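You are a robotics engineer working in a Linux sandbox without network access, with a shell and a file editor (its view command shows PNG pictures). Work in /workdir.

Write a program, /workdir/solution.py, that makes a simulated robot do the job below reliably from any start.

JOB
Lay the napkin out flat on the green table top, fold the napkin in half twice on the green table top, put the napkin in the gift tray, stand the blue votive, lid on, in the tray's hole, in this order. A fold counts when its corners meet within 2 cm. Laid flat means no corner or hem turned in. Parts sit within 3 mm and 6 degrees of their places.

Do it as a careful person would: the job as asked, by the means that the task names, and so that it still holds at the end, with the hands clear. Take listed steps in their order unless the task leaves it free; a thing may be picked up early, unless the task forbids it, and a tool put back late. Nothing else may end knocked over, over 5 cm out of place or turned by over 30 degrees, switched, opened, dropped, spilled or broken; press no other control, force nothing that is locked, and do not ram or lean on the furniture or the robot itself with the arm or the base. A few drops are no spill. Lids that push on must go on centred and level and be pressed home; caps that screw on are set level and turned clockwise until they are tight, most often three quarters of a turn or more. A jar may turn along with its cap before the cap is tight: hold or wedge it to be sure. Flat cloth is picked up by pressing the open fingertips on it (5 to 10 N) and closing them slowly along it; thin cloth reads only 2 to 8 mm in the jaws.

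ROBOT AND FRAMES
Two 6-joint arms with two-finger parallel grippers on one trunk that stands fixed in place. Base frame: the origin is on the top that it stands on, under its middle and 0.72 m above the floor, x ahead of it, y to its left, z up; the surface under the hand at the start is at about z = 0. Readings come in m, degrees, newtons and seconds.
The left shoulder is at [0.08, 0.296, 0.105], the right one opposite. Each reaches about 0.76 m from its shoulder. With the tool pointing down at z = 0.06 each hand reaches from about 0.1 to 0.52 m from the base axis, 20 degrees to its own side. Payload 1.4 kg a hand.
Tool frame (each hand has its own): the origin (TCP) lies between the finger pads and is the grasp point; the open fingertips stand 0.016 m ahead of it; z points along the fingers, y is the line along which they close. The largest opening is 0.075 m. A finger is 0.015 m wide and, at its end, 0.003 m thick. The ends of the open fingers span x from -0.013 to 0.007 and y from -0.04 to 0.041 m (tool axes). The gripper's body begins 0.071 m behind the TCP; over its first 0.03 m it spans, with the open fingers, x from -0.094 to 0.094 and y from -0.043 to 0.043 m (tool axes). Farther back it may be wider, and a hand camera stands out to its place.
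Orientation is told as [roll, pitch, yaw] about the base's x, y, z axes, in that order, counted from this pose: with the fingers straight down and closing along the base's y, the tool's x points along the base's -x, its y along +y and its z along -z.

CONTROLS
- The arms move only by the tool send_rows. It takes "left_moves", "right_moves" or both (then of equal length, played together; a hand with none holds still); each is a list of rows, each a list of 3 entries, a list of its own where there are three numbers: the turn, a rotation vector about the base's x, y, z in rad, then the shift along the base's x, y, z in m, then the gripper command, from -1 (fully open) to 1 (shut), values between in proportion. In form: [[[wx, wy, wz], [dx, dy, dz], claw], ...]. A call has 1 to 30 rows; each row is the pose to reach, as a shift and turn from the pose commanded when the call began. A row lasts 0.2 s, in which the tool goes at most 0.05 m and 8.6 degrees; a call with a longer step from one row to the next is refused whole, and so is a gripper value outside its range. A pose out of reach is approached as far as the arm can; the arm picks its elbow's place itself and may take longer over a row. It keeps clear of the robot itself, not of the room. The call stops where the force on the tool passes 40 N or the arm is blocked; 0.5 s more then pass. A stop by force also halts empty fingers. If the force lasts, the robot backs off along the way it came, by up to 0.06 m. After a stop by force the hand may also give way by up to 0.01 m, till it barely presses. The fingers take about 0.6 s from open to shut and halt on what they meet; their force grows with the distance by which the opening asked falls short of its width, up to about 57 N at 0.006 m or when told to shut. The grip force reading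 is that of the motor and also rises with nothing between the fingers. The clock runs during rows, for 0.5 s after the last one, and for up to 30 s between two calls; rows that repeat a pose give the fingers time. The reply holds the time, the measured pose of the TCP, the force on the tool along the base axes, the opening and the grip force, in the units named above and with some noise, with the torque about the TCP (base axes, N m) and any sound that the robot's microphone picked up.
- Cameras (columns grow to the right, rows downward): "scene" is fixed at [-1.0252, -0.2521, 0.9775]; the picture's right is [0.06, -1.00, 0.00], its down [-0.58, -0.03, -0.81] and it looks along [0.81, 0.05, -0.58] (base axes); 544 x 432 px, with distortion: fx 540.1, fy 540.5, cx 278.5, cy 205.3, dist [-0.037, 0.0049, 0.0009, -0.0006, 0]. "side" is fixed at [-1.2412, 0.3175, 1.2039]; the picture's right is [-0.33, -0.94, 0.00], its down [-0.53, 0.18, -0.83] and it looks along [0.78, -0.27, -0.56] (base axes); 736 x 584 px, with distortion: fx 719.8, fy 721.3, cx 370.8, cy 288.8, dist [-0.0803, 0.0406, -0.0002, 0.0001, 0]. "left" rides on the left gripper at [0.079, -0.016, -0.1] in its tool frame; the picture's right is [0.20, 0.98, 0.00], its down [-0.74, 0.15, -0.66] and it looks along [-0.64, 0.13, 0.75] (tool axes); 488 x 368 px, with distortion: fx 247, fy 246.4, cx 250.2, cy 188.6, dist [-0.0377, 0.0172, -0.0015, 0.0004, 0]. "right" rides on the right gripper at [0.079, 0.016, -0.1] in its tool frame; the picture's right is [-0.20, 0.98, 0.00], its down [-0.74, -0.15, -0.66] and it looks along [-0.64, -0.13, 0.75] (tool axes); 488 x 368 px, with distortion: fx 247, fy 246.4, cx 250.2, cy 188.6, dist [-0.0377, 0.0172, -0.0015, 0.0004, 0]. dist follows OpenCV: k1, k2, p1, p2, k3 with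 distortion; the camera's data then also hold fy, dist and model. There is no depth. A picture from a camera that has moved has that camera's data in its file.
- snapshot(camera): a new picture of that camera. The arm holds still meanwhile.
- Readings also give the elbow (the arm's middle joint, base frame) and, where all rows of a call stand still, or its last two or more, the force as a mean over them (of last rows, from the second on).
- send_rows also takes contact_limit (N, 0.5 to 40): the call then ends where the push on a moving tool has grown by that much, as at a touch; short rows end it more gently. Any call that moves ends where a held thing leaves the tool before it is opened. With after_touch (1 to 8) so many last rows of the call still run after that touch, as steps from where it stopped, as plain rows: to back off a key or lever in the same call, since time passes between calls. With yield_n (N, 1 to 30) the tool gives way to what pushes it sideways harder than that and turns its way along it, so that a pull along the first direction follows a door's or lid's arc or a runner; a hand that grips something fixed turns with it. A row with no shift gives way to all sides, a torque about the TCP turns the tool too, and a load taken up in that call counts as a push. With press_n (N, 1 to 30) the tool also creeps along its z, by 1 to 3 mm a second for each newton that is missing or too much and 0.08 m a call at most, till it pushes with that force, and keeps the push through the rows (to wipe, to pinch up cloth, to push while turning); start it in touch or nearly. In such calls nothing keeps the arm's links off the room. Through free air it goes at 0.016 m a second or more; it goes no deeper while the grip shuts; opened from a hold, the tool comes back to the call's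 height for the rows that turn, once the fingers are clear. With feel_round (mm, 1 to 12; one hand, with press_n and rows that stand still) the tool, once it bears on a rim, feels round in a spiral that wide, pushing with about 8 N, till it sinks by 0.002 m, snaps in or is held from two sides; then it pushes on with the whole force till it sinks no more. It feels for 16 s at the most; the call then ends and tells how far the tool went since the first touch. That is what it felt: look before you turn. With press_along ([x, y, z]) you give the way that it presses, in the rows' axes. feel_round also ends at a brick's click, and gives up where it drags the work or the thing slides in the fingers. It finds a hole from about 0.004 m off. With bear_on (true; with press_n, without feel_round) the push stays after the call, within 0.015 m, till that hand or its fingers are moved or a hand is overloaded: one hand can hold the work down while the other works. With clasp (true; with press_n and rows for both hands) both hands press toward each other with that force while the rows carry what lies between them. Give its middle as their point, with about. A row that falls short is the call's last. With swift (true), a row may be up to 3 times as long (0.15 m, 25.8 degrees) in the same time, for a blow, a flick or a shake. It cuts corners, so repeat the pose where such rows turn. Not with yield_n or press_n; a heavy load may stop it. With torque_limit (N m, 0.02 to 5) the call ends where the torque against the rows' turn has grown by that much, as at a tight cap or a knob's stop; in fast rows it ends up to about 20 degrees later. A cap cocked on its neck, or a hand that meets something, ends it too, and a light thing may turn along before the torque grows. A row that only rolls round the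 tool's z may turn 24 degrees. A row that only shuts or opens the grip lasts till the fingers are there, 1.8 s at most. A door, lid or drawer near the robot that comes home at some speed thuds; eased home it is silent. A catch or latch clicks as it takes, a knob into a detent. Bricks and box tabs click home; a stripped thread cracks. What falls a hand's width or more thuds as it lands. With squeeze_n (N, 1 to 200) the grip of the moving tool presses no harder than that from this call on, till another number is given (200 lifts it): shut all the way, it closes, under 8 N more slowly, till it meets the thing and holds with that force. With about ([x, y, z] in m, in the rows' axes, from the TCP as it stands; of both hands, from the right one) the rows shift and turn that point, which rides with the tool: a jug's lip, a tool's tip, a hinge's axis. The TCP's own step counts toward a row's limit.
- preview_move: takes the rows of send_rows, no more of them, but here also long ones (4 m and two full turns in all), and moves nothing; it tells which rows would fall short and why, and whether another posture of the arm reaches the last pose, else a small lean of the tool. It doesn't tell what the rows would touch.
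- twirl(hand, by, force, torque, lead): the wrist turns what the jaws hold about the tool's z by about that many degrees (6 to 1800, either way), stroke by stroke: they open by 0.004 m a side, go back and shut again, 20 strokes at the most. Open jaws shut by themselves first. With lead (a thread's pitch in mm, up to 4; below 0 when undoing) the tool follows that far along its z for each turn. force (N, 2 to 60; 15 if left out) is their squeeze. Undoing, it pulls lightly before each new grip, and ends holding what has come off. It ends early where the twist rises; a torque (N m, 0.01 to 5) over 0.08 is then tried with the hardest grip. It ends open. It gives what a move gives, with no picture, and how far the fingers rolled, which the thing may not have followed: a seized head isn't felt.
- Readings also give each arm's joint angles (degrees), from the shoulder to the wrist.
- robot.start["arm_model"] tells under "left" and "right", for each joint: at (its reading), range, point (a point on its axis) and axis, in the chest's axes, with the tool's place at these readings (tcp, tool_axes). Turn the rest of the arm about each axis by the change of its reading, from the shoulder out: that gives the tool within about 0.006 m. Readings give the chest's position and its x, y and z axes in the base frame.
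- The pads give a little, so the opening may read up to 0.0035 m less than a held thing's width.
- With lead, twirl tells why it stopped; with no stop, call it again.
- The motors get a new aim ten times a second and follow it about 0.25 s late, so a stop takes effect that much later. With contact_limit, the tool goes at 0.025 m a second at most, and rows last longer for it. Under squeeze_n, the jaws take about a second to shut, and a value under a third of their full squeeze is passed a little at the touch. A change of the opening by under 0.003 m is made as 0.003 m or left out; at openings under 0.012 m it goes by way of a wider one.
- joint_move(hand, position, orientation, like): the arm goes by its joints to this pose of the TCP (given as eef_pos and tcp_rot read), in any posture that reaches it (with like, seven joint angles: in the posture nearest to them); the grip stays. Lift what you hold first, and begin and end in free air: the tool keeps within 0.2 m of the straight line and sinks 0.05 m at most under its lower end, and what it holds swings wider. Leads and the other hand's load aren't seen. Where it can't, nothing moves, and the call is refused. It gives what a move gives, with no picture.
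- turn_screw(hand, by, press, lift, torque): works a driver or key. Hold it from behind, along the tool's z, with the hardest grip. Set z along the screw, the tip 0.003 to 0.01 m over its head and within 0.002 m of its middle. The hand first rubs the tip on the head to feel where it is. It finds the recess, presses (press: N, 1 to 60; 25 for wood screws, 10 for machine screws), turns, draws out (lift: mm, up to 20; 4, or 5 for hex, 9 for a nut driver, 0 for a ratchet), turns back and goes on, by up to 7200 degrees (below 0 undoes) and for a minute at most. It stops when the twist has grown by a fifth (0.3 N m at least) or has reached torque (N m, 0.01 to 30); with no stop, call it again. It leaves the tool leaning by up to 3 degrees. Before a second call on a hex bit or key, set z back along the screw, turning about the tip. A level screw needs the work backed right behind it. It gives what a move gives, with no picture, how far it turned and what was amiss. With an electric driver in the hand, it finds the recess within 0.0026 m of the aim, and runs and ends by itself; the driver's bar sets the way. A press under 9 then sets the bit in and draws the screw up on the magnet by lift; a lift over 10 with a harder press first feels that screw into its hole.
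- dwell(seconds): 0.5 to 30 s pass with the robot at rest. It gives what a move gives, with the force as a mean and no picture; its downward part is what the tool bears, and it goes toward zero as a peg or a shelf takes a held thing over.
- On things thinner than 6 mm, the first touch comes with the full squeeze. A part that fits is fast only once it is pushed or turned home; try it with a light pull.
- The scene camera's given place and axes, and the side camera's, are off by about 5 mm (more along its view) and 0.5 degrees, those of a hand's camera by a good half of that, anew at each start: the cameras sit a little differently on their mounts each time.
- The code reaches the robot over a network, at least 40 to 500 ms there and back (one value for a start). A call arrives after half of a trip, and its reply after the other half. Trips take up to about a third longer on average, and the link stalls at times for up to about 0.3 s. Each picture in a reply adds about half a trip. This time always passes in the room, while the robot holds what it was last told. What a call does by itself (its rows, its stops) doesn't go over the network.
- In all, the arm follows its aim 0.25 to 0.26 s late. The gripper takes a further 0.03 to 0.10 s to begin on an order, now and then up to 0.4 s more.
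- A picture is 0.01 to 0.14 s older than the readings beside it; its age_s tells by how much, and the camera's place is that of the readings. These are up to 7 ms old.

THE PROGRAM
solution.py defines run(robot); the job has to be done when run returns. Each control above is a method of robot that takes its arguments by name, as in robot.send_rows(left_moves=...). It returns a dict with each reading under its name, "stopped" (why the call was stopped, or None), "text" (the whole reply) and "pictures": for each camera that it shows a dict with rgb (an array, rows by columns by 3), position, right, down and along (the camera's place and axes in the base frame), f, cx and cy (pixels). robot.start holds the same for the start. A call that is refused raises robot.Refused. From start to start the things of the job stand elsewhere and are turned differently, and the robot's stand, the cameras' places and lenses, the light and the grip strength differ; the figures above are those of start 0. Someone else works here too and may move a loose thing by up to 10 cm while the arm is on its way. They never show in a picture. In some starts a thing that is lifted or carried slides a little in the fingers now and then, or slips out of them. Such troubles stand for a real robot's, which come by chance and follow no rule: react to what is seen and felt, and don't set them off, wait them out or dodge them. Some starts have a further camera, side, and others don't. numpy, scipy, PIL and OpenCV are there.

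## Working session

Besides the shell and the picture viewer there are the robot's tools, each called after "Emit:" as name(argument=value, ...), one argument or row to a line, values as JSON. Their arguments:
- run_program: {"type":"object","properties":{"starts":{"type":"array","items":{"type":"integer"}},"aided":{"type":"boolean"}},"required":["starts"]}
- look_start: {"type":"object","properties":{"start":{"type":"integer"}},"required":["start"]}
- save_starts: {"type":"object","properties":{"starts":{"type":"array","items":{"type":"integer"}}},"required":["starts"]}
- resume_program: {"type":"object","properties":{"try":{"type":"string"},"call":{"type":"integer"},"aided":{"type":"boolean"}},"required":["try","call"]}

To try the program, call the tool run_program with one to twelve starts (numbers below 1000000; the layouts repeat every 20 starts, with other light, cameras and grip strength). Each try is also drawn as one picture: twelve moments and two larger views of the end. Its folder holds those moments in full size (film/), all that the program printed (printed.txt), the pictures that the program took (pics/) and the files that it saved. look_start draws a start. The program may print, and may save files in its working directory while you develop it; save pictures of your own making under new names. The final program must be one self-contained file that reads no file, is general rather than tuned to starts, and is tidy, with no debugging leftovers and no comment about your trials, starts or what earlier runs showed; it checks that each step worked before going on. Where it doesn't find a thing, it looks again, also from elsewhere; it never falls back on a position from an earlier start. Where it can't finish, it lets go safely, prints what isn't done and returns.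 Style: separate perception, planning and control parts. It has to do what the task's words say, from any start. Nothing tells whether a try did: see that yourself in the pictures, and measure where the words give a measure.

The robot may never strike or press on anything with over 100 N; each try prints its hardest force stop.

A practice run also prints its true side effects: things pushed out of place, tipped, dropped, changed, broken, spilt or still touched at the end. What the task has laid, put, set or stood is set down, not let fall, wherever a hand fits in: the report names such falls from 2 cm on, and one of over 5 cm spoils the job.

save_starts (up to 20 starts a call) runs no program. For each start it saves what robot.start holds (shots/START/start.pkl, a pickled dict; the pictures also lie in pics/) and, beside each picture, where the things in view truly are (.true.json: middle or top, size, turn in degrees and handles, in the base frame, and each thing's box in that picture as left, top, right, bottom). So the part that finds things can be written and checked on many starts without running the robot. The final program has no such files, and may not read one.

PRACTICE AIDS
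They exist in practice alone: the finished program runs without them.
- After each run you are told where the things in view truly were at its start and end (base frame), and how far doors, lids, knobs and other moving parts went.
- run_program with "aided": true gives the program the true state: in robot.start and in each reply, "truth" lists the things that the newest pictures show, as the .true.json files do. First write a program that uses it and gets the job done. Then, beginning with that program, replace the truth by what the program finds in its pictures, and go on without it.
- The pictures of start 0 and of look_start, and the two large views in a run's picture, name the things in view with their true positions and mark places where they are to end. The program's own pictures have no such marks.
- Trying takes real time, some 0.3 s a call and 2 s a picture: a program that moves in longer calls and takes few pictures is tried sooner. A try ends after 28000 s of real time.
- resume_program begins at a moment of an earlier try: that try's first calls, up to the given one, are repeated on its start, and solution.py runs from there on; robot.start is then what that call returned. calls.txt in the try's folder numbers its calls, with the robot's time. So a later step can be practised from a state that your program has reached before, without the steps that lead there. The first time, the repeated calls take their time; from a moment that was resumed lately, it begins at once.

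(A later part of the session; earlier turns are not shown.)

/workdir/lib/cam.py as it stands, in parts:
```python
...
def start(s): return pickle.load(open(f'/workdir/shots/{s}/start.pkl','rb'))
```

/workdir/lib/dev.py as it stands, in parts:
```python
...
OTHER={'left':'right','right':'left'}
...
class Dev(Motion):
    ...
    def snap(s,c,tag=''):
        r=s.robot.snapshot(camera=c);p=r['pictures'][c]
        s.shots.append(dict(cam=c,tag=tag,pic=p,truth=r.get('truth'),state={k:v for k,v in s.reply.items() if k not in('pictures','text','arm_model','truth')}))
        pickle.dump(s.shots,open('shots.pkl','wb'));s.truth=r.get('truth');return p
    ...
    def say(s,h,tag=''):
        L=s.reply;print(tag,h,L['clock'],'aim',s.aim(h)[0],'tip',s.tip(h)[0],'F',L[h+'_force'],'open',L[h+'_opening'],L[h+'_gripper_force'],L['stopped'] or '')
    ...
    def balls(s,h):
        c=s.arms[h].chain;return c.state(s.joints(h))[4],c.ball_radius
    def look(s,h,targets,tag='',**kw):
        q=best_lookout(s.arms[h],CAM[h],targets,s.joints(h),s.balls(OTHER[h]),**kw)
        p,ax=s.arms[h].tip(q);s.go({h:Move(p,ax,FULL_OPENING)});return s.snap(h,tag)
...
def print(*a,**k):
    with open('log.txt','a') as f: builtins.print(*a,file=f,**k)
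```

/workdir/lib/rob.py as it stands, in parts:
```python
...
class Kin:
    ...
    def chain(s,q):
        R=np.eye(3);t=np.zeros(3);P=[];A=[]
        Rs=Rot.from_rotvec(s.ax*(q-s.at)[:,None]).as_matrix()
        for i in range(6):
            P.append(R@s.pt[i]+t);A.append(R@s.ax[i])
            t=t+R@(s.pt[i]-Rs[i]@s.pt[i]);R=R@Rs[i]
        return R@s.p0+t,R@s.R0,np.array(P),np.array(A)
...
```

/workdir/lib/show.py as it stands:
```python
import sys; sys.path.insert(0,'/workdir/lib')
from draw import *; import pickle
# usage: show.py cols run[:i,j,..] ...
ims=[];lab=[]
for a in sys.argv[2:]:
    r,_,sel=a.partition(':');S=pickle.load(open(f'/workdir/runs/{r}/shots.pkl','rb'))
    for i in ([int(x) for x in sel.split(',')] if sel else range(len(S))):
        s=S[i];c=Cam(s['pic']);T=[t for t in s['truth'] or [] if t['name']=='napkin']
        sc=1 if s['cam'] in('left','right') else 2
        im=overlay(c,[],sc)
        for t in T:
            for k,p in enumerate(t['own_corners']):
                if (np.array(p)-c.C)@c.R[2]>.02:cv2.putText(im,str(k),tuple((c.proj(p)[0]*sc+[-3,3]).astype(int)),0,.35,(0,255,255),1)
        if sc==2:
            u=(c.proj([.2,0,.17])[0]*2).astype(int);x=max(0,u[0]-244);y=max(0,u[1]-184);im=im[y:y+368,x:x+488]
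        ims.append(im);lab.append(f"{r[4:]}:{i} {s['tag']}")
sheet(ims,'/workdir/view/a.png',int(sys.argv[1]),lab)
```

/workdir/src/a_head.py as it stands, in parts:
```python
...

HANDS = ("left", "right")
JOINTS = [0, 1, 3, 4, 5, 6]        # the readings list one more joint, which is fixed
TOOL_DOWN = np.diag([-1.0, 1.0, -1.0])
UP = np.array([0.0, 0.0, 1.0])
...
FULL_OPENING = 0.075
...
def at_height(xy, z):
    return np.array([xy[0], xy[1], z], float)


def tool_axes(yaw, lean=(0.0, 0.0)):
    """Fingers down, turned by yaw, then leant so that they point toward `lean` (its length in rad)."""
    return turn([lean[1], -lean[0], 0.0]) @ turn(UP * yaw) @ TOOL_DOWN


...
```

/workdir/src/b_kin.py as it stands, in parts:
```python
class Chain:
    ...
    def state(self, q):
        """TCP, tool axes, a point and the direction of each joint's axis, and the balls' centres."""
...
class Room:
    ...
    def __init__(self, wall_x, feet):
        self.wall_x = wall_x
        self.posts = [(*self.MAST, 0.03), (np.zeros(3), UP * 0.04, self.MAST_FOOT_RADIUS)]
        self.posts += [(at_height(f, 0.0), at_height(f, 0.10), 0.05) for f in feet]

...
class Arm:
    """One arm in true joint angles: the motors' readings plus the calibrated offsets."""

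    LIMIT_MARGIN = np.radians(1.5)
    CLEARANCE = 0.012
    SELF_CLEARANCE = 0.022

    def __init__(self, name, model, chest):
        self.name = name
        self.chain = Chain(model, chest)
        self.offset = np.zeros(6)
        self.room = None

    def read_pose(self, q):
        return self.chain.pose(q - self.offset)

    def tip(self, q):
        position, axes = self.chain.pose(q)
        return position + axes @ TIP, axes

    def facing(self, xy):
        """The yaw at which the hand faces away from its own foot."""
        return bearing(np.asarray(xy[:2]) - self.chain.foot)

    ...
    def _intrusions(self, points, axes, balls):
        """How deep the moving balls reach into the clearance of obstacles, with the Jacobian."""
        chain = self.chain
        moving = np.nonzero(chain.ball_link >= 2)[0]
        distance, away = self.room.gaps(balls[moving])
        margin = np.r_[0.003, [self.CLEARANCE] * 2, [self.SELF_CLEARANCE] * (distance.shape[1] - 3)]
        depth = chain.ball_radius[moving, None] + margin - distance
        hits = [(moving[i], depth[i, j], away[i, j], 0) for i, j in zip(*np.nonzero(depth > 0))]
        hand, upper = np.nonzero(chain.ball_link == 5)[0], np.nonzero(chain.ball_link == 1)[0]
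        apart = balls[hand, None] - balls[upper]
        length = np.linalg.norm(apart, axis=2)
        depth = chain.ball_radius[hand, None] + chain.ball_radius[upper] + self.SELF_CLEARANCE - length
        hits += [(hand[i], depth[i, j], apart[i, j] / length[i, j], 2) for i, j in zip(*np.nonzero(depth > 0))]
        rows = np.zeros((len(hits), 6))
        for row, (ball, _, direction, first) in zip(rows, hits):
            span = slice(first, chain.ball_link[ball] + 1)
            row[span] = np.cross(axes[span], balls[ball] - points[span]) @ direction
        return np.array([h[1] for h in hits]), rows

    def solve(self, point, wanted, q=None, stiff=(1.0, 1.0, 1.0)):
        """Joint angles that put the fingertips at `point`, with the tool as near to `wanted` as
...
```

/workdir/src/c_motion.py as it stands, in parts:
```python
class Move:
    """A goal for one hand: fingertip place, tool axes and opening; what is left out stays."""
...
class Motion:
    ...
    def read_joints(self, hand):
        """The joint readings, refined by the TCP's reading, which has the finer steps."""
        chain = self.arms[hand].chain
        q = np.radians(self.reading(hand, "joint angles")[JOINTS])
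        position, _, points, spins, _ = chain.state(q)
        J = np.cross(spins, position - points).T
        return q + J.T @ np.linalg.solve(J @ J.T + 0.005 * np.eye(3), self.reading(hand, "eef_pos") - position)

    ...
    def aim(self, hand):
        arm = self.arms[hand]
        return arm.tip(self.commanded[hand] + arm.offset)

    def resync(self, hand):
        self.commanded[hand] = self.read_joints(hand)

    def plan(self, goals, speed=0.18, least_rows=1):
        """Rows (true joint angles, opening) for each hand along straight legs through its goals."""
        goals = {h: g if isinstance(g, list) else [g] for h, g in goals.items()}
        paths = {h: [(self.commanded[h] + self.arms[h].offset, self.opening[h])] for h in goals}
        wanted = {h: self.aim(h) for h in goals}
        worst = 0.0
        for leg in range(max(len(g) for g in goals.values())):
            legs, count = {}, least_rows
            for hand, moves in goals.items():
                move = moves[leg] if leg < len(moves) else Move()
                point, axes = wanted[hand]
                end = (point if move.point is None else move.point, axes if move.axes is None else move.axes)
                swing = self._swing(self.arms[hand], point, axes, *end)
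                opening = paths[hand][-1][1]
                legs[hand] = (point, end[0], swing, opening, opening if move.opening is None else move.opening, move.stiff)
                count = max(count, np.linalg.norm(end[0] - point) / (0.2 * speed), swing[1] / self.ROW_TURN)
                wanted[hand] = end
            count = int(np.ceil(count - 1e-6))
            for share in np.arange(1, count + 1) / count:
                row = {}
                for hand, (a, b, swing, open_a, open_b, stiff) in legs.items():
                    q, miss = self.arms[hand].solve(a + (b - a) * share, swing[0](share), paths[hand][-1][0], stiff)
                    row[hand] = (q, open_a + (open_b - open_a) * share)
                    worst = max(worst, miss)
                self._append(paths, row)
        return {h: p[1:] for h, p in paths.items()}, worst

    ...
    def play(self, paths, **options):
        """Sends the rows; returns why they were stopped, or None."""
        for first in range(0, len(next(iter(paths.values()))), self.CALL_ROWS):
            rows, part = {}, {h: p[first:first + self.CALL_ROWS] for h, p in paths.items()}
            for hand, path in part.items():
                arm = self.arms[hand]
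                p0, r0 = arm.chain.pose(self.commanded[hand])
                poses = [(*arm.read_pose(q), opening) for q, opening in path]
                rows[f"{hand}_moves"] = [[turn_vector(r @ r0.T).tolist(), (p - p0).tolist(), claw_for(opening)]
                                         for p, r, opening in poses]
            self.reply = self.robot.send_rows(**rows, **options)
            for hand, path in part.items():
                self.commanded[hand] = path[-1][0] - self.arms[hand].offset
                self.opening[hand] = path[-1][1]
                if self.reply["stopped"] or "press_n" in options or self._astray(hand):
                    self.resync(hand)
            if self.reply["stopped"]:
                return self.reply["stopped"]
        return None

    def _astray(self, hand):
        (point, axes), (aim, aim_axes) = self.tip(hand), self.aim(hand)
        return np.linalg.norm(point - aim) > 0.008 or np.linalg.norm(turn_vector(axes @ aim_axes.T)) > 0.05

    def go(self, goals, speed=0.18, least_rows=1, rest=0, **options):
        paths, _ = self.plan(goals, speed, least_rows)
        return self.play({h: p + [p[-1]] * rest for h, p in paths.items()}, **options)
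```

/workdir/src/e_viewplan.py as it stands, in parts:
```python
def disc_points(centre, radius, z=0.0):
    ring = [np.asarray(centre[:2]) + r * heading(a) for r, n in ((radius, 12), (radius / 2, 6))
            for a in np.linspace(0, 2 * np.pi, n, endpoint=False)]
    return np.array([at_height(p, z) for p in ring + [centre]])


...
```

```bash
cd /workdir; cat lib/cam.py lib/posefit.py; ls runs/006_start0 runs/006_start0/*|head -60; python lib/show.py 3 006_start0
```

```text
import numpy as np, cv2, json, pickle
class Cam:
    def __init__(s,p):
        s.C=np.array(p['position'],float)
        R=np.array([p['right'],p['down'],p['along']],float)
        u,_,vt=np.linalg.svd(R); s.R=u@vt
        s.K=np.array([[p['f'],0,p['cx']],[0,p.get('fy',p['f']),p['cy']],[0,0,1.]])
        s.d=np.array(p.get('dist',[0]*5),float)
        s.rgb=p.get('rgb')
    def proj(s,P):
        P=np.atleast_2d(np.array(P,float)); q=(P-s.C)@s.R.T
        x=q[:,0]/q[:,2]; y=q[:,1]/q[:,2]; r2=x*x+y*y; k1,k2,p1,p2,k3=s.d
        f=1+k1*r2+k2*r2*r2+k3*r2**3
        xd=x*f+2*p1*x*y+p2*(r2+2*x*x); yd=y*f+p1*(r2+2*y*y)+2*p2*x*y
        return np.c_[xd*s.K[0,0]+s.K[0,2],yd*s.K[1,1]+s.K[1,2]]
    def ray(s,uv):
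        uv=np.atleast_2d(np.array(uv,float))
        n=cv2.undistortPoints(uv[:,None,:],s.K,s.d)[:,0]
        d=np.c_[n,np.ones(len(n))]@s.R
        return d/np.linalg.norm(d,axis=1,keepdims=True)
    def plane(s,uv,z=0):
        d=s.ray(uv); return s.C+d*((z-s.C[2])/d[:,2])[:,None]
def tri(cams,uvs):
    A=np.zeros((3,3));b=np.zeros(3)
    for c,uv in zip(cams,uvs):
        d=c.ray(uv)[0];M=np.eye(3)-np.outer(d,d);A+=M;b+=M@c.C
    return np.linalg.solve(A,b)
def start(s): return pickle.load(open(f'/workdir/shots/{s}/start.pkl','rb'))
import numpy as np, cv2, copy
from scipy.optimize import least_squares
from scipy.spatial import ConvexHull
from scipy.ndimage import map_coordinates
from cam import Cam
from rob import rv,log
def green(rgb):
    f=rgb.astype(np.float32); return f[...,1]-(f[...,0]*0.7+f[...,2]*0.3), f.sum(2)/3
def moved(c,x):
    d=copy.copy(c); d.C=c.C+x[:3]; d.R=c.R@rv(x[3:6]).T; return d
def model(c,dy=0,tx=(-.045,.442),tray=(.105,.315,-.815,-.525)):
    """list of (point, tangent, outward(not green) side hint point)"""
    E=[]
    P=np.array([[tx[0],-1,0],[tx[1],-1,0],[tx[1],.36,0],[tx[0],.36,0]])+[0,dy,0]
    for i in range(4):E.append((P[i],P[(i+1)%4],P.mean(0),1,i))
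    B=np.array([[x,y+dy,z] for x in tray[:2] for y in tray[2:] for z in(0,.028)])
    G=c.C+(B-c.C)*(c.C[2]/(c.C[2]-B[:,2]))[:,None]
    h=ConvexHull(G[:,:2]).vertices
    for i in range(len(h)):
        a,b=B[h[i]],B[h[(i+1)%len(h)]]
        if np.linalg.norm(a-b)>.1 and min(a[2],b[2])>.01:E.append((a,b,B.mean(0),-1,4))
    return E
def measure(c,E,rng):
    g,l=green(c.rgb); gn=cv2.GaussianBlur(g/(l+10),(0,0),0.7); H,W=g.shape
    out=[]
    for a,b,m,sg,k in E:
        n=int(np.linalg.norm(a-b)/.006);P=np.linspace(a,b,n)[2:-2];t=(b-a)/np.linalg.norm(b-a)
        q=(P-c.C)@c.R.T;P=P[(q[:,2]>.03)&(np.hypot(q[:,0],q[:,1])<1.4*q[:,2])]
        if not len(P):continue
        u=c.proj(P);T=c.proj(P+t*.001)-u;T/=np.linalg.norm(T,axis=1,keepdims=True);N=np.c_[-T[:,1],T[:,0]]
        w=np.cross([0,0,1],t);w*=np.sign(w@(m-a))*sg
        N*=np.sign(((c.proj(P+w*.001)-u)*N).sum(1))[:,None]   # N points to green
        s=np.arange(-rng,rng+.01,.5)
        for p,uu,nn in zip(P,u,N):
            pts=uu+s[:,None]*nn
            if pts.min()<1 or pts[:,0].max()>W-2 or pts[:,1].max()>H-2:continue
            v=map_coordinates(gn,pts[:,::-1].T,order=1);L=map_coordinates(l,pts[:,::-1].T,order=1)
            if L.min()<75 or v[-3:].mean()<.08 or v[:3].mean()>.04:continue
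            d=np.gradient(v);i=np.argmax(d)
            if i<5 or i>len(s)-6:continue
            lo,hi=v[i-5],v[i+5];j=np.interp((lo+hi)/2,np.maximum.accumulate(v[i-5:i+6]),s[i-5:i+6])
            out.append((*p,*(uu+j*nn),*nn,k))
    return np.array(out).reshape(-1,8)
def resid(c,M): return ((c.proj(M[:,:3])-M[:,3:5])*M[:,5:7]).sum(1)
def fit(c,dy=0,**kw):
    x=np.zeros(6)
    for rng in(25,14,8,5,5):
        M=measure(moved(c,x),model(moved(c,x),dy,**kw),rng)
        if len(M)<10:return x,M,9
        r=least_squares(lambda x:np.r_[resid(moved(c,x),M),x[:3]/.02,x[3:]/.1],x,loss='cauchy',f_scale=rng/10);x=r.x
    return x,M,np.median(np.abs(resid(moved(c,x),M)))
runs/006_start0/calls.txt
runs/006_start0/film.png
runs/006_start0/printed.txt
runs/006_start0/shots.pkl
runs/006_start0/solution.py

runs/006_start0:
calls.txt
film
film.png
pics
printed.txt
shots.pkl
solution.py

runs/006_start0/film:
00_0s.png
01_10s.png
02_10s.png
03_17s.png
04_24s.png
05_30s.png
06_30s.png
07_36s.png
08_41s.png
09_42s.png
10_42s.png
11_45s.png

runs/006_start0/pics:
000_left.json
000_left.png
000_right.json
000_right.png
000_scene.json
000_scene.png
000_side.json
000_side.png
011_right.json
011_right.png
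019_scene.json
019_scene.png
```

View /workdir/start0/pics/000_scene.png

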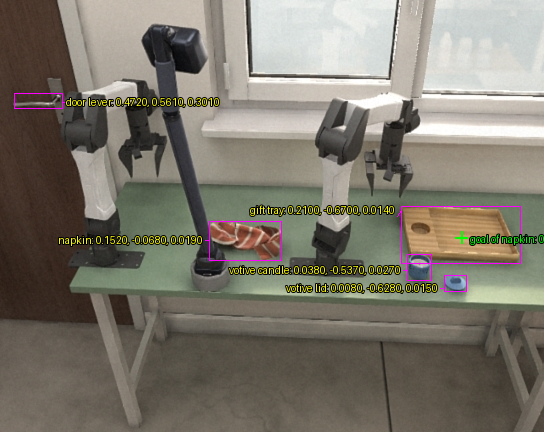

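View /workdir/view/a.png

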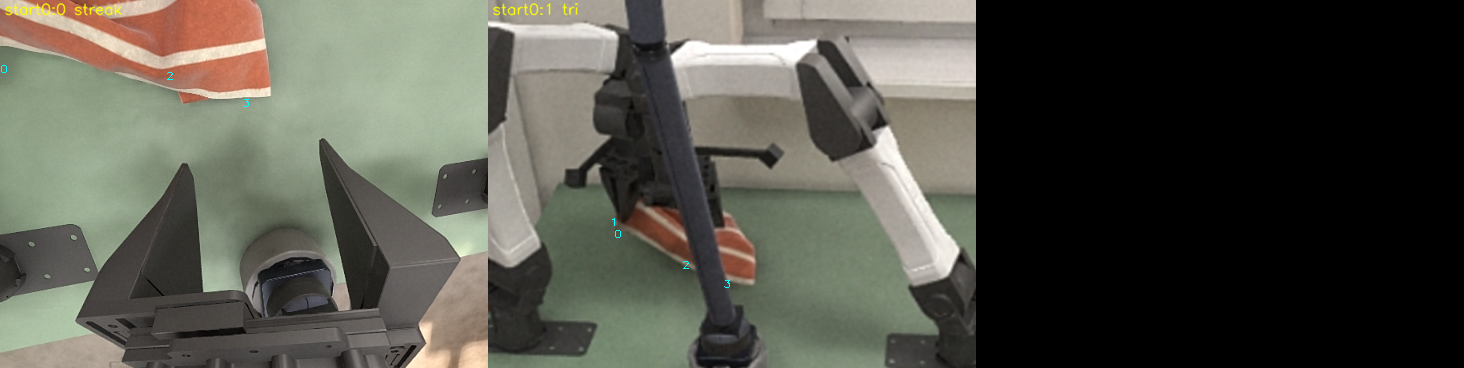

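```bash
cd /workdir; python - <<'E'
import re
p='src/b_kin.py';s=open(p).read()
s=s.replace("self.posts += [(at_height(f, 0.0), at_height(f, 0.10), 0.05) for f in feet]","self.posts += [(at_height(f, 0.0), at_height(f, 0.11), 0.06) for f in feet]")
s=s.replace("""        self.room = None

""","""        self.room = None
        self.neighbour = None      # centres of the other arm's balls

""",1)
s=s.replace("""        rows = np.zeros((len(hits), 6))
""","""        if self.neighbour is not None:
            apart = balls[moving, None] - self.neighbour
            length = np.linalg.norm(apart, axis=2)
            depth = chain.ball_radius[moving, None] + chain.ball_radius + self.ARM_CLEARANCE - length
            hits += [(moving[i], depth[i, j], apart[i, j] / length[i, j], 0) for i, j in zip(*np.nonzero(depth > 0))]
        rows = np.zeros((len(hits), 6))
""")
s=s.replace("    SELF_CLEARANCE = 0.022\n","    SELF_CLEARANCE = 0.022\n    ARM_CLEARANCE = 0.008\n")
s=s.replace("""    def facing(self, xy):""","""    def balls(self, q):
        return self.chain.state(q)[4]

    def facing(self, xy):""")
open(p,'w').write(s)
p='src/a_head.py';s=open(p).read()
s=s.replace('HANDS = ("left", "right")\n','HANDS = ("left", "right")\nOTHER = {"left": "right", "right": "left"}\n')
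open(p,'w').write(s)
p='src/c_motion.py';s=open(p).read()
s=s.replace("""                    q, miss = self.arms[hand].solve(a + (b - a) * share, swing[0](share), paths[hand][-1][0], stiff)
""","""                    self.arms[hand].neighbour = self.arms[OTHER[hand]].balls(latest[OTHER[hand]])
                    q, miss = self.arms[hand].solve(a + (b - a) * share, swing[0](share), latest[hand], stiff)
                    latest[hand] = q
""")
s=s.replace("""        worst = 0.0
        for leg""","""        latest = {h: self.commanded[h] + self.arms[h].offset for h in HANDS}
        worst = 0.0
        for leg""")
s=s.replace("""            for hand, path in part.items():
                self.commanded[hand] = path[-1][0] - self.arms[hand].offset
                self.opening[hand] = path[-1][1]
                if self.reply["stopped"] or "press_n" in options or self._astray(hand):
                    self.resync(hand)
            if self.reply["stopped"]:
                return self.reply["stopped"]
        return None
""","""            stopped = self.reply["stopped"]
            for hand, path in part.items():
                self.commanded[hand] = path[-1][0] - self.arms[hand].offset
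                self.opening[hand] = path[-1][1]
                if "press_n" not in options and not stopped and self._astray(hand):
                    stopped = "fell short"
            if stopped or "press_n" in options:
                for hand in part:
                    self.resync(hand)
            if stopped:
                return stopped
        return None
""")
s=s.replace("> 0.008 or","> 0.015 or").replace("> 0.05\n","> 0.08\n")
open(p,'w').write(s)
E
cat > solution.py <<'E'
import sys,time,re; sys.path.insert(0,'/workdir/lib')
from dev import *
L,Rr='left','right'
def run(robot):
    m=Dev(robot);rg=np.random.default_rng(1)
    m.shots=[dict(cam=c,tag='start',pic=p,truth=robot.start.get('truth'),state={k:v for k,v in robot.start.items() if k not in('pictures','text','arm_model','truth')}) for c,p in robot.start['pictures'].items()]
    def log(h):
        q=m.read_joints(h);print(h,'dq',np.degrees(q-m.commanded[h]).round(2),'dp',(1000*(m.tip(h)[0]-m.aim(h)[0])).round(1),'at',m.tip(h)[0],m.reply['stopped'])
    park={L:[.22,.40,.15],Rr:[.22,-.40,.15]}
    m.go({h:Move(park[h],tool_axes(m.arms[h].facing(park[h]))) for h in HANDS})
    for h,sg in((L,1),(Rr,-1)):
        T=[disc_points([.2,0],.25),disc_points([.25,sg*.2],.25),disc_points([.05,sg*.1],.15),disc_points([.35,0],.15),disc_points([.2,-sg*.1],.25)]
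        T+=[disc_points([.2,-.67],.25),disc_points([.05,-.6],.15)] if h==Rr else [disc_points([.35,.3],.15)]
        for t in T: m.look(h,t,'far');log(h)
        for p,dy in(([.33,sg*.13,.14],0),([.33,sg*.13,.14],1.2),([.33,sg*.13,.14],-1.2),([.12,sg*.08,.14],0),([.12,sg*.08,.14],1.2),([.12,sg*.08,.14],-1.2)):
            m.go({h:Move(p,tool_axes(m.arms[h].facing(p)+dy))});log(h);m.snap(h,'near')
        for p in([.25,sg*.3,0],[.36,sg*.2,0]):
            m.go({h:[Move(at_height(p,.14),tool_axes(m.arms[h].facing(p)),0.03),Move(at_height(p,.02))]});log(h)
            m.go({h:Move(at_height(p,-.015))},speed=.025,contact_limit=4);m.say(h,'touch');m.snap(h,'touch')
            m.go({h:Move(at_height(p,.14),None,FULL_OPENING)})
        m.go({h:Move(park[h],tool_axes(m.arms[h].facing(park[h])))});log(h)
E
```

```text
(no output)
```

Emit:
run_program(
  starts=[0,1,2,3,4,5,6,7],
  aided=true,
)

```text
start 0: the program crashed; ended at 137 s after 64 calls; force stops 0; side effects: pressed on the robot itself with the arm or base; picture: runs/008_start0/film.png
truly, at the start (base frame, m): napkin middle [0.152, -0.068, 0.019], its own corners [[0.138, 0.032, 0.001], [0.22, -0.03, 0.001], [0.109, -0.098, 0.022], [0.199, -0.034, 0.025]], 21% lying open; gift tray top [0.21, -0.707, 0.005], turned 90.0 degrees; votive candle middle [0.038, -0.537, 0.027], turned 33.0 degrees; votive lid middle [0.008, -0.628, 0.015], turned 96.0 degrees; gift tray middle [0.21, -0.67, 0.014], turned -90.0 degrees; door lever middle [0.472, 0.561, 0.301], turned to -0.0 degrees (shut 0.0, open 40.0)
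truly, at the end (base frame, m): napkin middle [0.152, -0.068, 0.019], its own corners [[0.138, 0.032, 0.001], [0.22, -0.03, 0.001], [0.109, -0.098, 0.022], [0.199, -0.034, 0.025]], 21% lying open; gift tray top [0.21, -0.707, 0.005], turned 90.0 degrees; votive candle middle [0.038, -0.537, 0.027], turned 33.0 degrees; votive lid middle [0.008, -0.628, 0.015], turned 96.0 degrees; door lever middle [0.472, 0.561, 0.301], turned to -0.0 degrees (shut 0.0, open 40.0); gift tray middle [0.21, -0.67, 0.014], turned -90.0 degrees
truly, parts that move: door lever turns from 0 (shut) to 40 (open) degrees: -0 at the start, -0 to -0 on the way, -0 at the end; left window handle turns from 0 (shut) to 90 (open) degrees: 0 at the start, 0 to 0 on the way, 0 at the end
Traceback (most recent call last):
  File "solution.py", line 19, in run
    m.go({h:Move(at_height(p,-.015))},speed=.025,contact_limit=4);m.say(h,'touch');m.snap(h,'touch')
    ~~~~^^^^^^^^^^^^^^^^^^^^^^^^^^^^^^^^^^^^^^^^^^^^^^^^^^^^^^^^^
  File "<string>", line 136, in go
  File "<string>", line 116, in play
Refused: row 18 steps farther than a row can; nothing moved

start 1: the program ran to its end; ended at 149 s after 71 calls; force stops 0; side effects: none; picture: runs/008_start1/film.png
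truly, at the start (base frame, m): napkin middle [0.144, -0.031, 0.021], its own corners [[0.123, 0.062, 0.001], [0.207, 0.008, 0.002], [0.047, -0.11, 0.001], [0.143, 0.007, 0.045]], 20% lying open; gift tray top [0.21, -0.707, 0.005], turned 90.0 degrees; votive candle middle [0.014, -0.458, 0.027], turned -133.0 degrees; votive lid middle [0.032, -0.668, 0.015], turned 144.0 degrees; gift tray middle [0.21, -0.67, 0.014], turned -90.0 degrees; door lever middle [0.472, 0.561, 0.301], turned to -0.0 degrees (shut 0.0, open 40.0)
truly, at the end (base frame, m): napkin middle [0.144, -0.031, 0.021], its own corners [[0.123, 0.062, 0.001], [0.207, 0.008, 0.002], [0.047, -0.11, 0.001], [0.143, 0.007, 0.045]], 20% lying open; gift tray top [0.21, -0.707, 0.005], turned 90.0 degrees; votive candle middle [0.014, -0.458, 0.027], turned -133.0 degrees; votive lid middle [0.032, -0.668, 0.015], turned 144.0 degrees; gift tray middle [0.21, -0.67, 0.014], turned -90.0 degrees; door lever middle [0.472, 0.561, 0.301], turned to -0.0 degrees (shut 0.0, open 40.0)
truly, parts that move: door lever turns from 0 (shut) to 40 (open) degrees: -0 at the start, -0 to -0 on the way, -0 at the end; left window handle turns from 0 (shut) to 90 (open) degrees: 0 at the start, 0 to 0 on the way, 0 at the end

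start 2: the program ran to its end; ended at 146 s after 73 calls; force stops 0; side effects: none; picture: runs/008_start2/film.png
truly, at the start (base frame, m): napkin middle [0.128, -0.011, 0.017], its own corners [[0.082, 0.069, 0.001], [0.177, 0.042, 0.006], [0.096, -0.086, 0.018], [0.124, 0.049, 0.047]], 21% lying open; green table top top [0.198, -0.32, 0.0], turned 90.0 degrees; gift tray top [0.21, -0.707, 0.005], turned 90.0 degrees; votive candle middle [0.02, -0.573, 0.027], turned -45.0 degrees; votive lid middle [0.023, -0.671, 0.015], turned -4.0 degrees; gift tray middle [0.21, -0.67, 0.014], turned -90.0 degrees; door lever middle [0.472, 0.561, 0.301], turned to -0.0 degrees (shut 0.0, open 40.0)
truly, at the end (base frame, m): napkin middle [0.128, -0.011, 0.017], its own corners [[0.082, 0.069, 0.001], [0.177, 0.042, 0.006], [0.096, -0.086, 0.018], [0.124, 0.049, 0.047]], 21% lying open; gift tray top [0.21, -0.707, 0.005], turned 90.0 degrees; votive candle middle [0.02, -0.573, 0.027], turned -45.0 degrees; votive lid middle [0.023, -0.671, 0.015], turned -4.0 degrees; gift tray middle [0.21, -0.67, 0.014], turned -90.0 degrees; door lever middle [0.472, 0.561, 0.301], turned to -0.0 degrees (shut 0.0, open 40.0)
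truly, parts that move: door lever turns from 0 (shut) to 40 (open) degrees: -0 at the start, -0 to -0 on the way, -0 at the end; left window handle turns from 0 (shut) to 90 (open) degrees: 0 at the start, 0 to 0 on the way, 0 at the end

start 3: the program ran to its end; ended at 159 s after 73 calls; force stops 0; side effects: none; picture: runs/008_start3/film.png
truly, at the start (base frame, m): napkin middle [0.196, -0.052, 0.017], its own corners [[0.194, 0.058, 0.001], [0.266, -0.012, 0.001], [0.155, -0.088, 0.021], [0.281, -0.066, 0.001]], 24% lying open; green table top top [0.198, -0.32, 0.0], turned 90.0 degrees; gift tray top [0.21, -0.707, 0.005], turned 90.0 degrees; votive candle middle [0.023, -0.599, 0.027], turned -101.0 degrees; votive lid middle [0.05, -0.79, 0.015], turned -76.0 degrees; gift tray middle [0.21, -0.67, 0.014], turned -90.0 degrees; door lever middle [0.472, 0.561, 0.301], turned to -0.0 degrees (shut 0.0, open 40.0)
truly, at the end (base frame, m): napkin middle [0.196, -0.052, 0.017], its own corners [[0.194, 0.058, 0.001], [0.266, -0.012, 0.001], [0.155, -0.088, 0.021], [0.281, -0.066, 0.001]], 24% lying open; green table top top [0.198, -0.32, 0.0], turned 90.0 degrees; gift tray top [0.21, -0.707, 0.005], turned 90.0 degrees; votive candle middle [0.023, -0.599, 0.027], turned -101.0 degrees; votive lid middle [0.05, -0.79, 0.015], turned -76.0 degrees; gift tray middle [0.21, -0.67, 0.014], turned -90.0 degrees; door lever middle [0.472, 0.561, 0.301], turned to -0.0 degrees (shut 0.0, open 40.0)
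truly, parts that move: door lever turns from 0 (shut) to 40 (open) degrees: -0 at the start, -0 to -0 on the way, -0 at the end; left window handle turns from 0 (shut) to 90 (open) degrees: 0 at the start, 0 to 0 on the way, 0 at the end

start 4: the program ran to its end; ended at 181 s after 73 calls; force stops 1, the hardest at 40 N; side effects: none; picture: runs/008_start4/film.png
truly, at the start (base frame, m): napkin middle [0.128, -0.039, 0.018], its own corners [[0.075, 0.053, 0.001], [0.171, 0.023, 0.004], [0.099, -0.104, 0.029], [0.119, 0.004, 0.044]], 22% lying open; green table top top [0.199, -0.32, 0.0], turned 90.0 degrees; gift tray top [0.21, -0.707, 0.005], turned 90.0 degrees; votive candle middle [0.012, -0.444, 0.027], turned 179.0 degrees; votive lid middle [0.015, -0.761, 0.015], turned 158.0 degrees; gift tray middle [0.21, -0.67, 0.014], turned -90.0 degrees; door lever middle [0.472, 0.561, 0.301], turned to -0.0 degrees (shut 0.0, open 40.0)
truly, at the end (base frame, m): napkin middle [0.128, -0.039, 0.018], its own corners [[0.075, 0.053, 0.001], [0.171, 0.023, 0.004], [0.099, -0.104, 0.029], [0.119, 0.004, 0.044]], 22% lying open; green table top top [0.199, -0.32, 0.0], turned 90.0 degrees; gift tray top [0.21, -0.707, 0.005], turned 90.0 degrees; votive candle middle [0.012, -0.444, 0.027], turned 179.0 degrees; votive lid middle [0.015, -0.761, 0.015], turned 158.0 degrees; gift tray middle [0.21, -0.67, 0.014], turned -90.0 degrees; door lever middle [0.472, 0.561, 0.301], turned to -0.0 degrees (shut 0.0, open 40.0)
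truly, parts that move: door lever turns from 0 (shut) to 40 (open) degrees: -0 at the start, -0 to -0 on the way, -0 at the end; left window handle turns from 0 (shut) to 90 (open) degrees: 0 at the start, 0 to 0 on the way, 0 at the end

start 5: the program ran to its end; ended at 151 s after 72 calls; force stops 1, the hardest at 42 N; side effects: none; picture: runs/008_start5/film.png
truly, at the start (base frame, m): napkin middle [0.185, -0.069, 0.019], its own corners [[0.143, 0.013, 0.001], [0.228, -0.009, 0.01], [0.179, -0.124, 0.02], [0.195, -0.022, 0.042]], 21% lying open; gift tray top [0.21, -0.707, 0.005], turned 90.0 degrees; votive candle middle [0.012, -0.487, 0.027], turned -153.0 degrees; votive lid middle [0.031, -0.639, 0.015], turned 115.0 degrees; gift tray middle [0.21, -0.67, 0.014], turned -90.0 degrees; door lever middle [0.472, 0.561, 0.301], turned to -0.0 degrees (shut 0.0, open 40.0)
truly, at the end (base frame, m): napkin middle [0.185, -0.069, 0.019], its own corners [[0.143, 0.013, 0.001], [0.228, -0.009, 0.01], [0.179, -0.124, 0.02], [0.195, -0.022, 0.042]], 21% lying open; gift tray top [0.21, -0.707, 0.005], turned 90.0 degrees; votive candle middle [0.012, -0.487, 0.027], turned -153.0 degrees; votive lid middle [0.031, -0.639, 0.015], turned 115.0 degrees; gift tray middle [0.21, -0.67, 0.014], turned -90.0 degrees; door lever middle [0.472, 0.561, 0.301], turned to -0.0 degrees (shut 0.0, open 40.0)
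truly, parts that move: door lever turns from 0 (shut) to 40 (open) degrees: -0 at the start, -0 to -0 on the way, -0 at the end; left window handle turns from 0 (shut) to 90 (open) degrees: 0 at the start, 0 to 0 on the way, 0 at the end

start 6: the program ran to its end; ended at 135 s after 72 calls; force stops 2, the hardest at 50 N; side effects: none; picture: runs/008_start6/film.png
truly, at the start (base frame, m): napkin middle [0.142, -0.024, 0.018], its own corners [[0.116, 0.065, 0.001], [0.2, 0.022, 0.005], [0.154, -0.085, 0.029], [0.155, 0.017, 0.035]], 23% lying open; gift tray top [0.21, -0.707, 0.005], turned 90.0 degrees; votive candle middle [0.027, -0.549, 0.027], turned 21.0 degrees; votive lid middle [0.014, -0.653, 0.015], turned 82.0 degrees; gift tray middle [0.21, -0.67, 0.014], turned -90.0 degrees; door lever middle [0.472, 0.561, 0.301], turned to -0.0 degrees (shut 0.0, open 40.0)
truly, at the end (base frame, m): napkin middle [0.142, -0.024, 0.018], its own corners [[0.116, 0.065, 0.001], [0.2, 0.022, 0.005], [0.154, -0.085, 0.029], [0.155, 0.017, 0.035]], 23% lying open; green table top top [0.199, -0.32, 0.0], turned 90.0 degrees; gift tray top [0.21, -0.707, 0.005], turned 90.0 degrees; votive candle middle [0.027, -0.549, 0.027], turned 21.0 degrees; votive lid middle [0.014, -0.653, 0.015], turned 82.0 degrees; gift tray middle [0.21, -0.67, 0.014], turned -90.0 degrees; door lever middle [0.472, 0.561, 0.301], turned to -0.0 degrees (shut 0.0, open 40.0)
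truly, parts that move: door lever turns from 0 (shut) to 40 (open) degrees: -0 at the start, -0 to -0 on the way, -0 at the end; left window handle turns from 0 (shut) to 90 (open) degrees: 0 at the start, 0 to 0 on the way, 0 at the end

start 7: the program ran to its end; ended at 154 s after 73 calls; force stops 2, the hardest at 44 N; side effects: none; picture: runs/008_start7/film.png
truly, at the start (base frame, m): napkin middle [0.231, -0.043, 0.017], its own corners [[0.237, 0.052, 0.001], [0.303, -0.024, 0.004], [0.212, -0.098, 0.024], [0.261, -0.015, 0.035]], 23% lying open; green table top top [0.199, -0.32, 0.0], turned 90.0 degrees; gift tray top [0.21, -0.707, 0.005], turned 90.0 degrees; votive candle middle [0.05, -0.543, 0.027], turned -108.0 degrees; votive lid middle [0.012, -0.777, 0.015], turned -164.0 degrees; gift tray middle [0.21, -0.67, 0.014], turned -90.0 degrees; door lever middle [0.472, 0.561, 0.301], turned to -0.0 degrees (shut 0.0, open 40.0)
truly, at the end (base frame, m): napkin middle [0.231, -0.043, 0.017], its own corners [[0.237, 0.052, 0.001], [0.303, -0.024, 0.004], [0.212, -0.098, 0.024], [0.261, -0.015, 0.035]], 23% lying open; green table top top [0.199, -0.32, 0.0], turned 90.0 degrees; gift tray top [0.21, -0.707, 0.005], turned 90.0 degrees; votive candle middle [0.05, -0.543, 0.027], turned -108.0 degrees; votive lid middle [0.012, -0.777, 0.015], turned -164.0 degrees; gift tray middle [0.21, -0.67, 0.014], turned -90.0 degrees; door lever middle [0.472, 0.561, 0.301], turned to -0.0 degrees (shut 0.0, open 40.0)
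truly, parts that move: door lever turns from 0 (shut) to 40 (open) degrees: -0 at the start, -0 to -0 on the way, -0 at the end; left window handle turns from 0 (shut) to 90 (open) degrees: 0 at the start, 0 to 0 on the way, 0 at the end
```

```bash
cd /workdir; cut -c1-170 runs/008_start0/log.txt; echo; cut -c1-200 runs/008_start6/log.txt; grep -h -i "force\b\|block" runs/008_start[457]/log.txt | cut -c1-220
```

```text
left dq [ 0.35 -0.22  0.28 -0.09  0.02  0.15] dp [-2.  -0.6 -0.5] at [0.209 0.066 0.269] None
left dq [-0.18 -0.1  -0.27  0.33 -0.15 -0.4 ] dp [-1.2  0.4  1.3] at [0.24  0.163 0.278] None
left dq [-0.39  0.29 -0.43  0.58  0.14 -0.42] dp [1.3 1.1 0.5] at [0.094 0.081 0.219] None
left dq [-0.17  0.08 -0.36  0.28 -0.25 -0.6 ] dp [-0.1  0.3  1.3] at [0.321 0.037 0.227] None
left dq [-0.27 -0.22  0.93 -0.63 -0.12 -0.32] dp [ 1.7 -0.  -2.4] at [ 0.226 -0.015  0.385] None
left dq [ 0.04 -0.3   0.07  0.2  -0.24 -0.01] dp [-1.3 -1.5  1.2] at [0.396 0.333 0.221] None
left dq [ 0.03 -0.02 -0.08  0.26  0.15  0.4 ] dp [-0.6  0.5  0.4] at [0.329 0.131 0.14 ] None
left dq [-0.09 -0.23  0.27 -0.38 -0.21 -0.47] dp [-0.1 -0.2 -0.1] at [0.333 0.13  0.145] None
left dq [ 0.11  0.04 -0.08 -0.09  0.05  0.16] dp [ 0.2 -0.9  0.2] at [0.329 0.129 0.142] None
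left dq [-0.02 -0.05  0.16 -0.37  0.18 -0.11] dp [ 1.  -0.7 -0.7] at [0.121 0.079 0.139] None
left dq [ 0.14 -0.03  0.15 -0.33 -0.01 -0.2 ] dp [-0.2 -0.8 -0.6] at [0.12  0.079 0.139] None
left dq [ 0.11 -0.31  0.25 -0.29  0.3   0.1 ] dp [ 0.5 -0.1  0.2] at [0.12 0.08 0.14] None
left dq [ 0.11 -0.32  0.25 -0.02 -0.02 -0.3 ] dp [-1.  -0.2  0.1] at [0.249 0.3   0.02 ] None
touch left 68.5 aim [0.25 0.3  0.  ] tip [0.25 0.3  0.  ] F [-0.7, -0.5, 0.6] open 0.029 0.1 stopped in row 6 (left hand): the force on the tool changed by as much as was
left dq [-0.11  0.17 -0.18 -0.3  -0.15  0.13] dp [ 1.8 -0.9  0.5] at [0.362 0.199 0.021] None
touch left 78.9 aim [0.36  0.199 0.009] tip [0.36  0.199 0.009] F [-0.7, 1.2, 1.0] open 0.0305 0.0 stopped in row 5 (left hand): the force on the tool changed by as much 
left dq [ 0.    0.5  -0.7   0.18  0.07 -0.11] dp [1.7 1.4 1.2] at [0.222 0.401 0.151] None
right dq [-1.    0.79 -1.13  1.28 -0.39 -1.69] dp [ 0.5 -2.2  1.3] at [ 0.242 -0.146  0.338] None
right dq [-0.68  0.44 -0.59  0.25 -0.13 -0.99] dp [ 1.2 -1.6  1.5] at [ 0.248 -0.215  0.229] None
right dq [-0.33 -0.36  0.03  0.37  0.36 -0.39] dp [ 0.5 -2.4  0.3] at [ 0.095 -0.065  0.196] None
right dq [-0.41  0.15 -0.37  0.51 -0.32 -0.8 ] dp [ 0.2 -1.8  0.5] at [ 0.357 -0.035  0.232] None
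right dq [-0.55  0.49 -0.95  1.03  0.15 -0.82] dp [ 2.3 -2.1  0.4] at [ 0.226 -0.024  0.345] None
right dq [0. 0. 0. 0. 0. 0.] dp [0. 0. 0.] at [ 0.125 -0.437  0.357] None
right dq [0. 0. 0. 0. 0. 0.] dp [0. 0. 0.] at [ 0.124 -0.438  0.356] None
right dq [0. 0. 0. 0. 0. 0.] dp [0. 0. 0.] at [ 0.232 -0.279  0.243] stopped in row 19 (right hand): the arm was blocked (forearm on the robot's body); the commanded pose
right dq [0. 0. 0. 0. 0. 0.] dp [0. 0. 0.] at [ 0.232 -0.306  0.251] stopped in row 3 (right hand): the arm was blocked (forearm on the robot's body); the commanded pose 
right dq [0. 0. 0. 0. 0. 0.] dp [0. 0. 0.] at [ 0.239 -0.239  0.207] None
right dq [0. 0. 0. 0. 0. 0.] dp [0. 0. 0.] at [ 0.239 -0.237  0.206] None
right dq [0. 0. 0. 0. 0. 0.] dp [0. 0. 0.] at [ 0.239 -0.237  0.206] None
right dq [0. 0. 0. 0. 0. 0.] dp [0. 0. 0.] at [ 0.239 -0.237  0.206] None
right dq [0. 0. 0. 0. 0. 0.] dp [0. 0. 0.] at [ 0.239 -0.275  0.179] stopped in row 9 (right hand): the arm was blocked (forearm on the robot's body); the commanded pose 

left dq [ 0.69  0.24 -0.21  0.14  0.34  0.53] dp [-1.7 -1.8 -0.7] at [0.206 0.023 0.332] None
left dq [ 0.01 -0.42  0.01  0.3  -0.31  0.14] dp [-2.5  0.8  1.2] at [0.196 0.107 0.269] None
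left dq [-0.24  0.34 -0.64  0.54  0.03 -0.01] dp [1.2 0.  1.5] at [0.088 0.057 0.208] None
left dq [ 0.09  0.26 -0.53  0.55  0.11 -0.5 ] dp [-0.5 -0.2  0.4] at [0.338 0.046 0.23 ] None
left dq [ 0.33 -0.17  0.05 -0.11  0.41  0.37] dp [-0.9 -0.6  0.2] at [0.268 0.003 0.362] None
left dq [-0.23  0.66 -0.21  0.   -0.2  -0.64] dp [ 1.3  1.7 -1.6] at [0.348 0.32  0.221] None
left dq [-0.05 -0.15  0.05  0.12  0.05  0.11] dp [-0.4  0.8  0.5] at [0.33  0.131 0.141] None
left dq [ 0.26  0.09 -0.25  0.19  0.06  0.04] dp [-0.5 -1.2  0.7] at [0.332 0.129 0.146] None
left dq [-0.03 -0.25  0.2  -0.22  0.12  0.16] dp [0.2 0.4 0.5] at [0.329 0.131 0.142] None
left dq [ 0.58 -0.2   0.12  0.03  0.18  0.29] dp [-2.1  0.2  0.3] at [0.118 0.08  0.14 ] None
left dq [ 0.29  0.4  -0.31  0.07  0.23 -0.01] dp [ 0.  -1.1 -0.3] at [0.12  0.079 0.14 ] None
left dq [ 0.18 -0.01 -0.13 -0.08  0.11  0.3 ] dp [-0.4 -0.9  0.6] at [0.12  0.079 0.141] None
left dq [ 0.08 -0.03  0.26 -0.19  0.   -0.21] dp [-0.7 -0.1 -0.9] at [0.25  0.3   0.019] None
touch left 53.7 aim [0.251 0.299 0.   ] tip [0.251 0.299 0.   ] F [-1.2, 0.0, 2.0] open 0.029 0.1 stopped in row 6 (left hand): the force on the tool changed by as much as was asked; the commanded pos
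left dq [-0.5  -0.17 -0.66  1.23 -0.35  0.03] dp [-0.3  1.9  2.3] at [0.36  0.202 0.022] None
touch left 62.1 aim [0.361 0.201 0.01 ] tip [0.361 0.201 0.01 ] F [-1.2, 0.2, 3.3] open 0.0294 0.1 stopped in row 5 (left hand): the force on the tool changed by as much as was asked; the commanded po
left dq [ 0.22 -0.29  0.79 -0.83 -0.35  0.39] dp [ 1.5 -1.5 -2.6] at [0.222 0.398 0.147] None
right dq [-0.23  0.17 -0.68  1.06  0.31 -0.79] dp [-1.8 -1.5  0.1] at [ 0.239 -0.145  0.337] None
right dq [ 0.12  0.1  -0.09 -0.1   0.28 -0.29] dp [ 0.6 -0.3  0. ] at [ 0.247 -0.213  0.228] None
right dq [ 0.23 -0.38  0.07  0.46  0.51 -0.12] dp [-0.8 -2.6 -1.2] at [ 0.078 -0.117  0.222] None
right dq [-0.57 -0.15  0.01  0.46  0.11 -1.  ] dp [ 0.4 -3.9 -0.8] at [ 0.336 -0.057  0.248] None
right dq [-0.59 -0.26 -0.15  0.47  0.31 -0.69] dp [ 1.2 -3.9  0.3] at [ 0.257 -0.019  0.371] None
right dq [ 0.81  0.52 -0.63  0.19  1.02  0.21] dp [ 1.2 -1.8 -0.9] at [ 0.122 -0.607  0.381] None
right dq [ 0.39  0.61 -0.99  0.35  0.3   0.39] dp [-0.3 -1.8  2.1] at [ 0.008 -0.562  0.276] None
right dq [-0.24 -0.41  0.67 -0.68 -0.25 -0.19] dp [ 0.3 -0.6 -1. ] at [ 0.33  -0.131  0.139] None
right dq [-0.52 -0.14  0.31 -0.07 -0.67 -0.42] dp [-0.2 -1.5 -1.4] at [ 0.329 -0.132  0.14 ] None
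right dq [0. 0. 0. 0. 0. 0.] dp [0. 0. 0.] at [ 0.331 -0.101  0.176] stopped in row 30 (right hand): the force on the tool passed its limit at 43 N (the readings are from after the stop); the commande
right dq [ 0.83  0.06  1.17 -0.17  1.93  2.29] dp [ 0.2 -4.1 -4.5] at [ 0.12  -0.084  0.135] None
right dq [ 1.91 -1.66  2.74 -2.    2.03  3.32] dp [-2.6 -3.5 -4.6] at [ 0.117 -0.084  0.135] None
right dq [0.27 0.88 0.42 0.93 0.42 1.37] dp [-2.1 -4.2 -4.6] at [ 0.118 -0.084  0.135] None
right dq [-0.13  0.96  0.69 -0.6   1.72  1.09] dp [-3.  -5.1 -5.5] at [ 0.247 -0.305  0.014] None
touch right 124.8 aim [ 0.246 -0.305  0.012] tip [ 0.246 -0.305  0.012] F [-4.5, -0.1, 0.5] open 0.0299 0.1 stopped in row 3 (right hand): the force on the tool changed by as much as was asked; the co
right dq [0. 0. 0. 0. 0. 0.] dp [0. 0. 0.] at [ 0.381 -0.194  0.121] stopped in row 16 (right hand): the force on the tool passed its limit at 50 N (the readings are from after the stop); the commande
touch right 131.6 aim [ 0.379 -0.194  0.122] tip [ 0.379 -0.194  0.122] F [-2.1, -0.8, -1.6] open 0.0294 0.2 stopped in row 2 (right hand): the force on the tool changed by as much as was asked; the c
right dq [-0.2   0.83 -0.47  0.17 -0.52 -0.4 ] dp [ 1.8 -0.3 -0.6] at [ 0.222 -0.4    0.149] None
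touch left 67.1 aim [0.249 0.3   0.001] tip [0.249 0.3   0.001] F [-1.9, -0.5, 1.3] open 0.029 0.1 stopped in row 6 (left hand): the force on the tool changed by as much as was asked; the commanded pose now lies on the r
touch left 77.9 aim [0.361 0.2   0.003] tip [0.361 0.2   0.003] F [-2.0, -1.0, 3.3] open 0.0296 0.0 stopped in row 6 (left hand): the force on the tool changed by as much as was asked; the commanded pose now lies on the 
touch right 164.7 aim [ 0.248 -0.301  0.003] tip [ 0.248 -0.301  0.003] F [-3.5, 0.4, 2.4] open 0.03 0.0 stopped in row 6 (right hand): the force on the tool changed by as much as was asked; the commanded pose now lies o
touch right 175.4 aim [ 0.364 -0.2    0.007] tip [ 0.364 -0.2    0.007] F [-1.1, -0.6, 0.0] open 0.03 0.1 stopped in row 5 (right hand): the force on the tool changed by as much as was asked; the commanded pose now lies 
touch left 59.2 aim [ 0.25   0.299 -0.001] tip [ 0.25   0.299 -0.001] F [-0.7, 0.2, 0.0] open 0.0291 0.1 stopped in row 6 (left hand): the force on the tool changed by as much as was asked; the commanded pose now lies on
touch left 68.4 aim [0.36  0.2   0.013] tip [0.36  0.2   0.013] F [0.2, 1.8, 1.9] open 0.0305 0.1 stopped in row 3 (left hand): the force on the tool changed by as much as was asked; the commanded pose now lies on the ro
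right dq [0. 0. 0. 0. 0. 0.] dp [0. 0. 0.] at [ 0.332 -0.1    0.176] stopped in row 30 (right hand): the force on the tool passed its limit at 42 N (the readings are from after the stop); the commanded pose is now the me
touch right 137.3 aim [ 0.246 -0.306  0.013] tip [ 0.246 -0.306  0.013] F [-5.1, -0.6, 1.8] open 0.03 0.1 stopped in row 3 (right hand): the force on the tool changed by as much as was asked; the commanded pose now lies 
touch right 145.8 aim [ 0.358 -0.198  0.011] tip [ 0.358 -0.198  0.011] F [-2.1, -0.2, 1.1] open 0.0294 0.0 stopped in row 4 (right hand): the force on the tool changed by as much as was asked; the commanded pose now lie
touch left 62.8 aim [0.25  0.301 0.003] tip [0.25  0.301 0.003] F [0.8, -0.8, 1.3] open 0.0291 0.0 stopped in row 5 (left hand): the force on the tool changed by as much as was asked; the commanded pose now lies on the r
touch left 72.9 aim [ 0.36   0.199 -0.003] tip [ 0.36   0.199 -0.003] F [-1.3, 0.3, 0.7] open 0.0303 0.1 stopped in row 7 (left hand): the force on the tool changed by as much as was asked; the commanded pose now lies on
right dq [0. 0. 0. 0. 0. 0.] dp [0. 0. 0.] at [ 0.33  -0.104  0.171] stopped in row 30 (right hand): the force on the tool passed its limit at 44 N (the readings are from after the stop); the commanded pose is now the me
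touch right 142.5 aim [ 0.246 -0.305  0.018] tip [ 0.246 -0.305  0.018] F [-9.0, -0.4, 1.9] open 0.0303 0.1 stopped in row 3 (right hand): the force on the tool changed by as much as was asked; the commanded pose now lie
right dq [0. 0. 0. 0. 0. 0.] dp [0. 0. 0.] at [ 0.377 -0.195  0.131] stopped in row 16 (right hand): the force on the tool passed its limit at 40 N (the readings are from after the stop); the commanded pose is now the me
touch right 149.7 aim [ 0.376 -0.195  0.132] tip [ 0.376 -0.195  0.132] F [-3.1, -0.5, -1.0] open 0.03 0.1 stopped in row 2 (right hand): the force on the tool changed by as much as was asked; the commanded pose now lies
```

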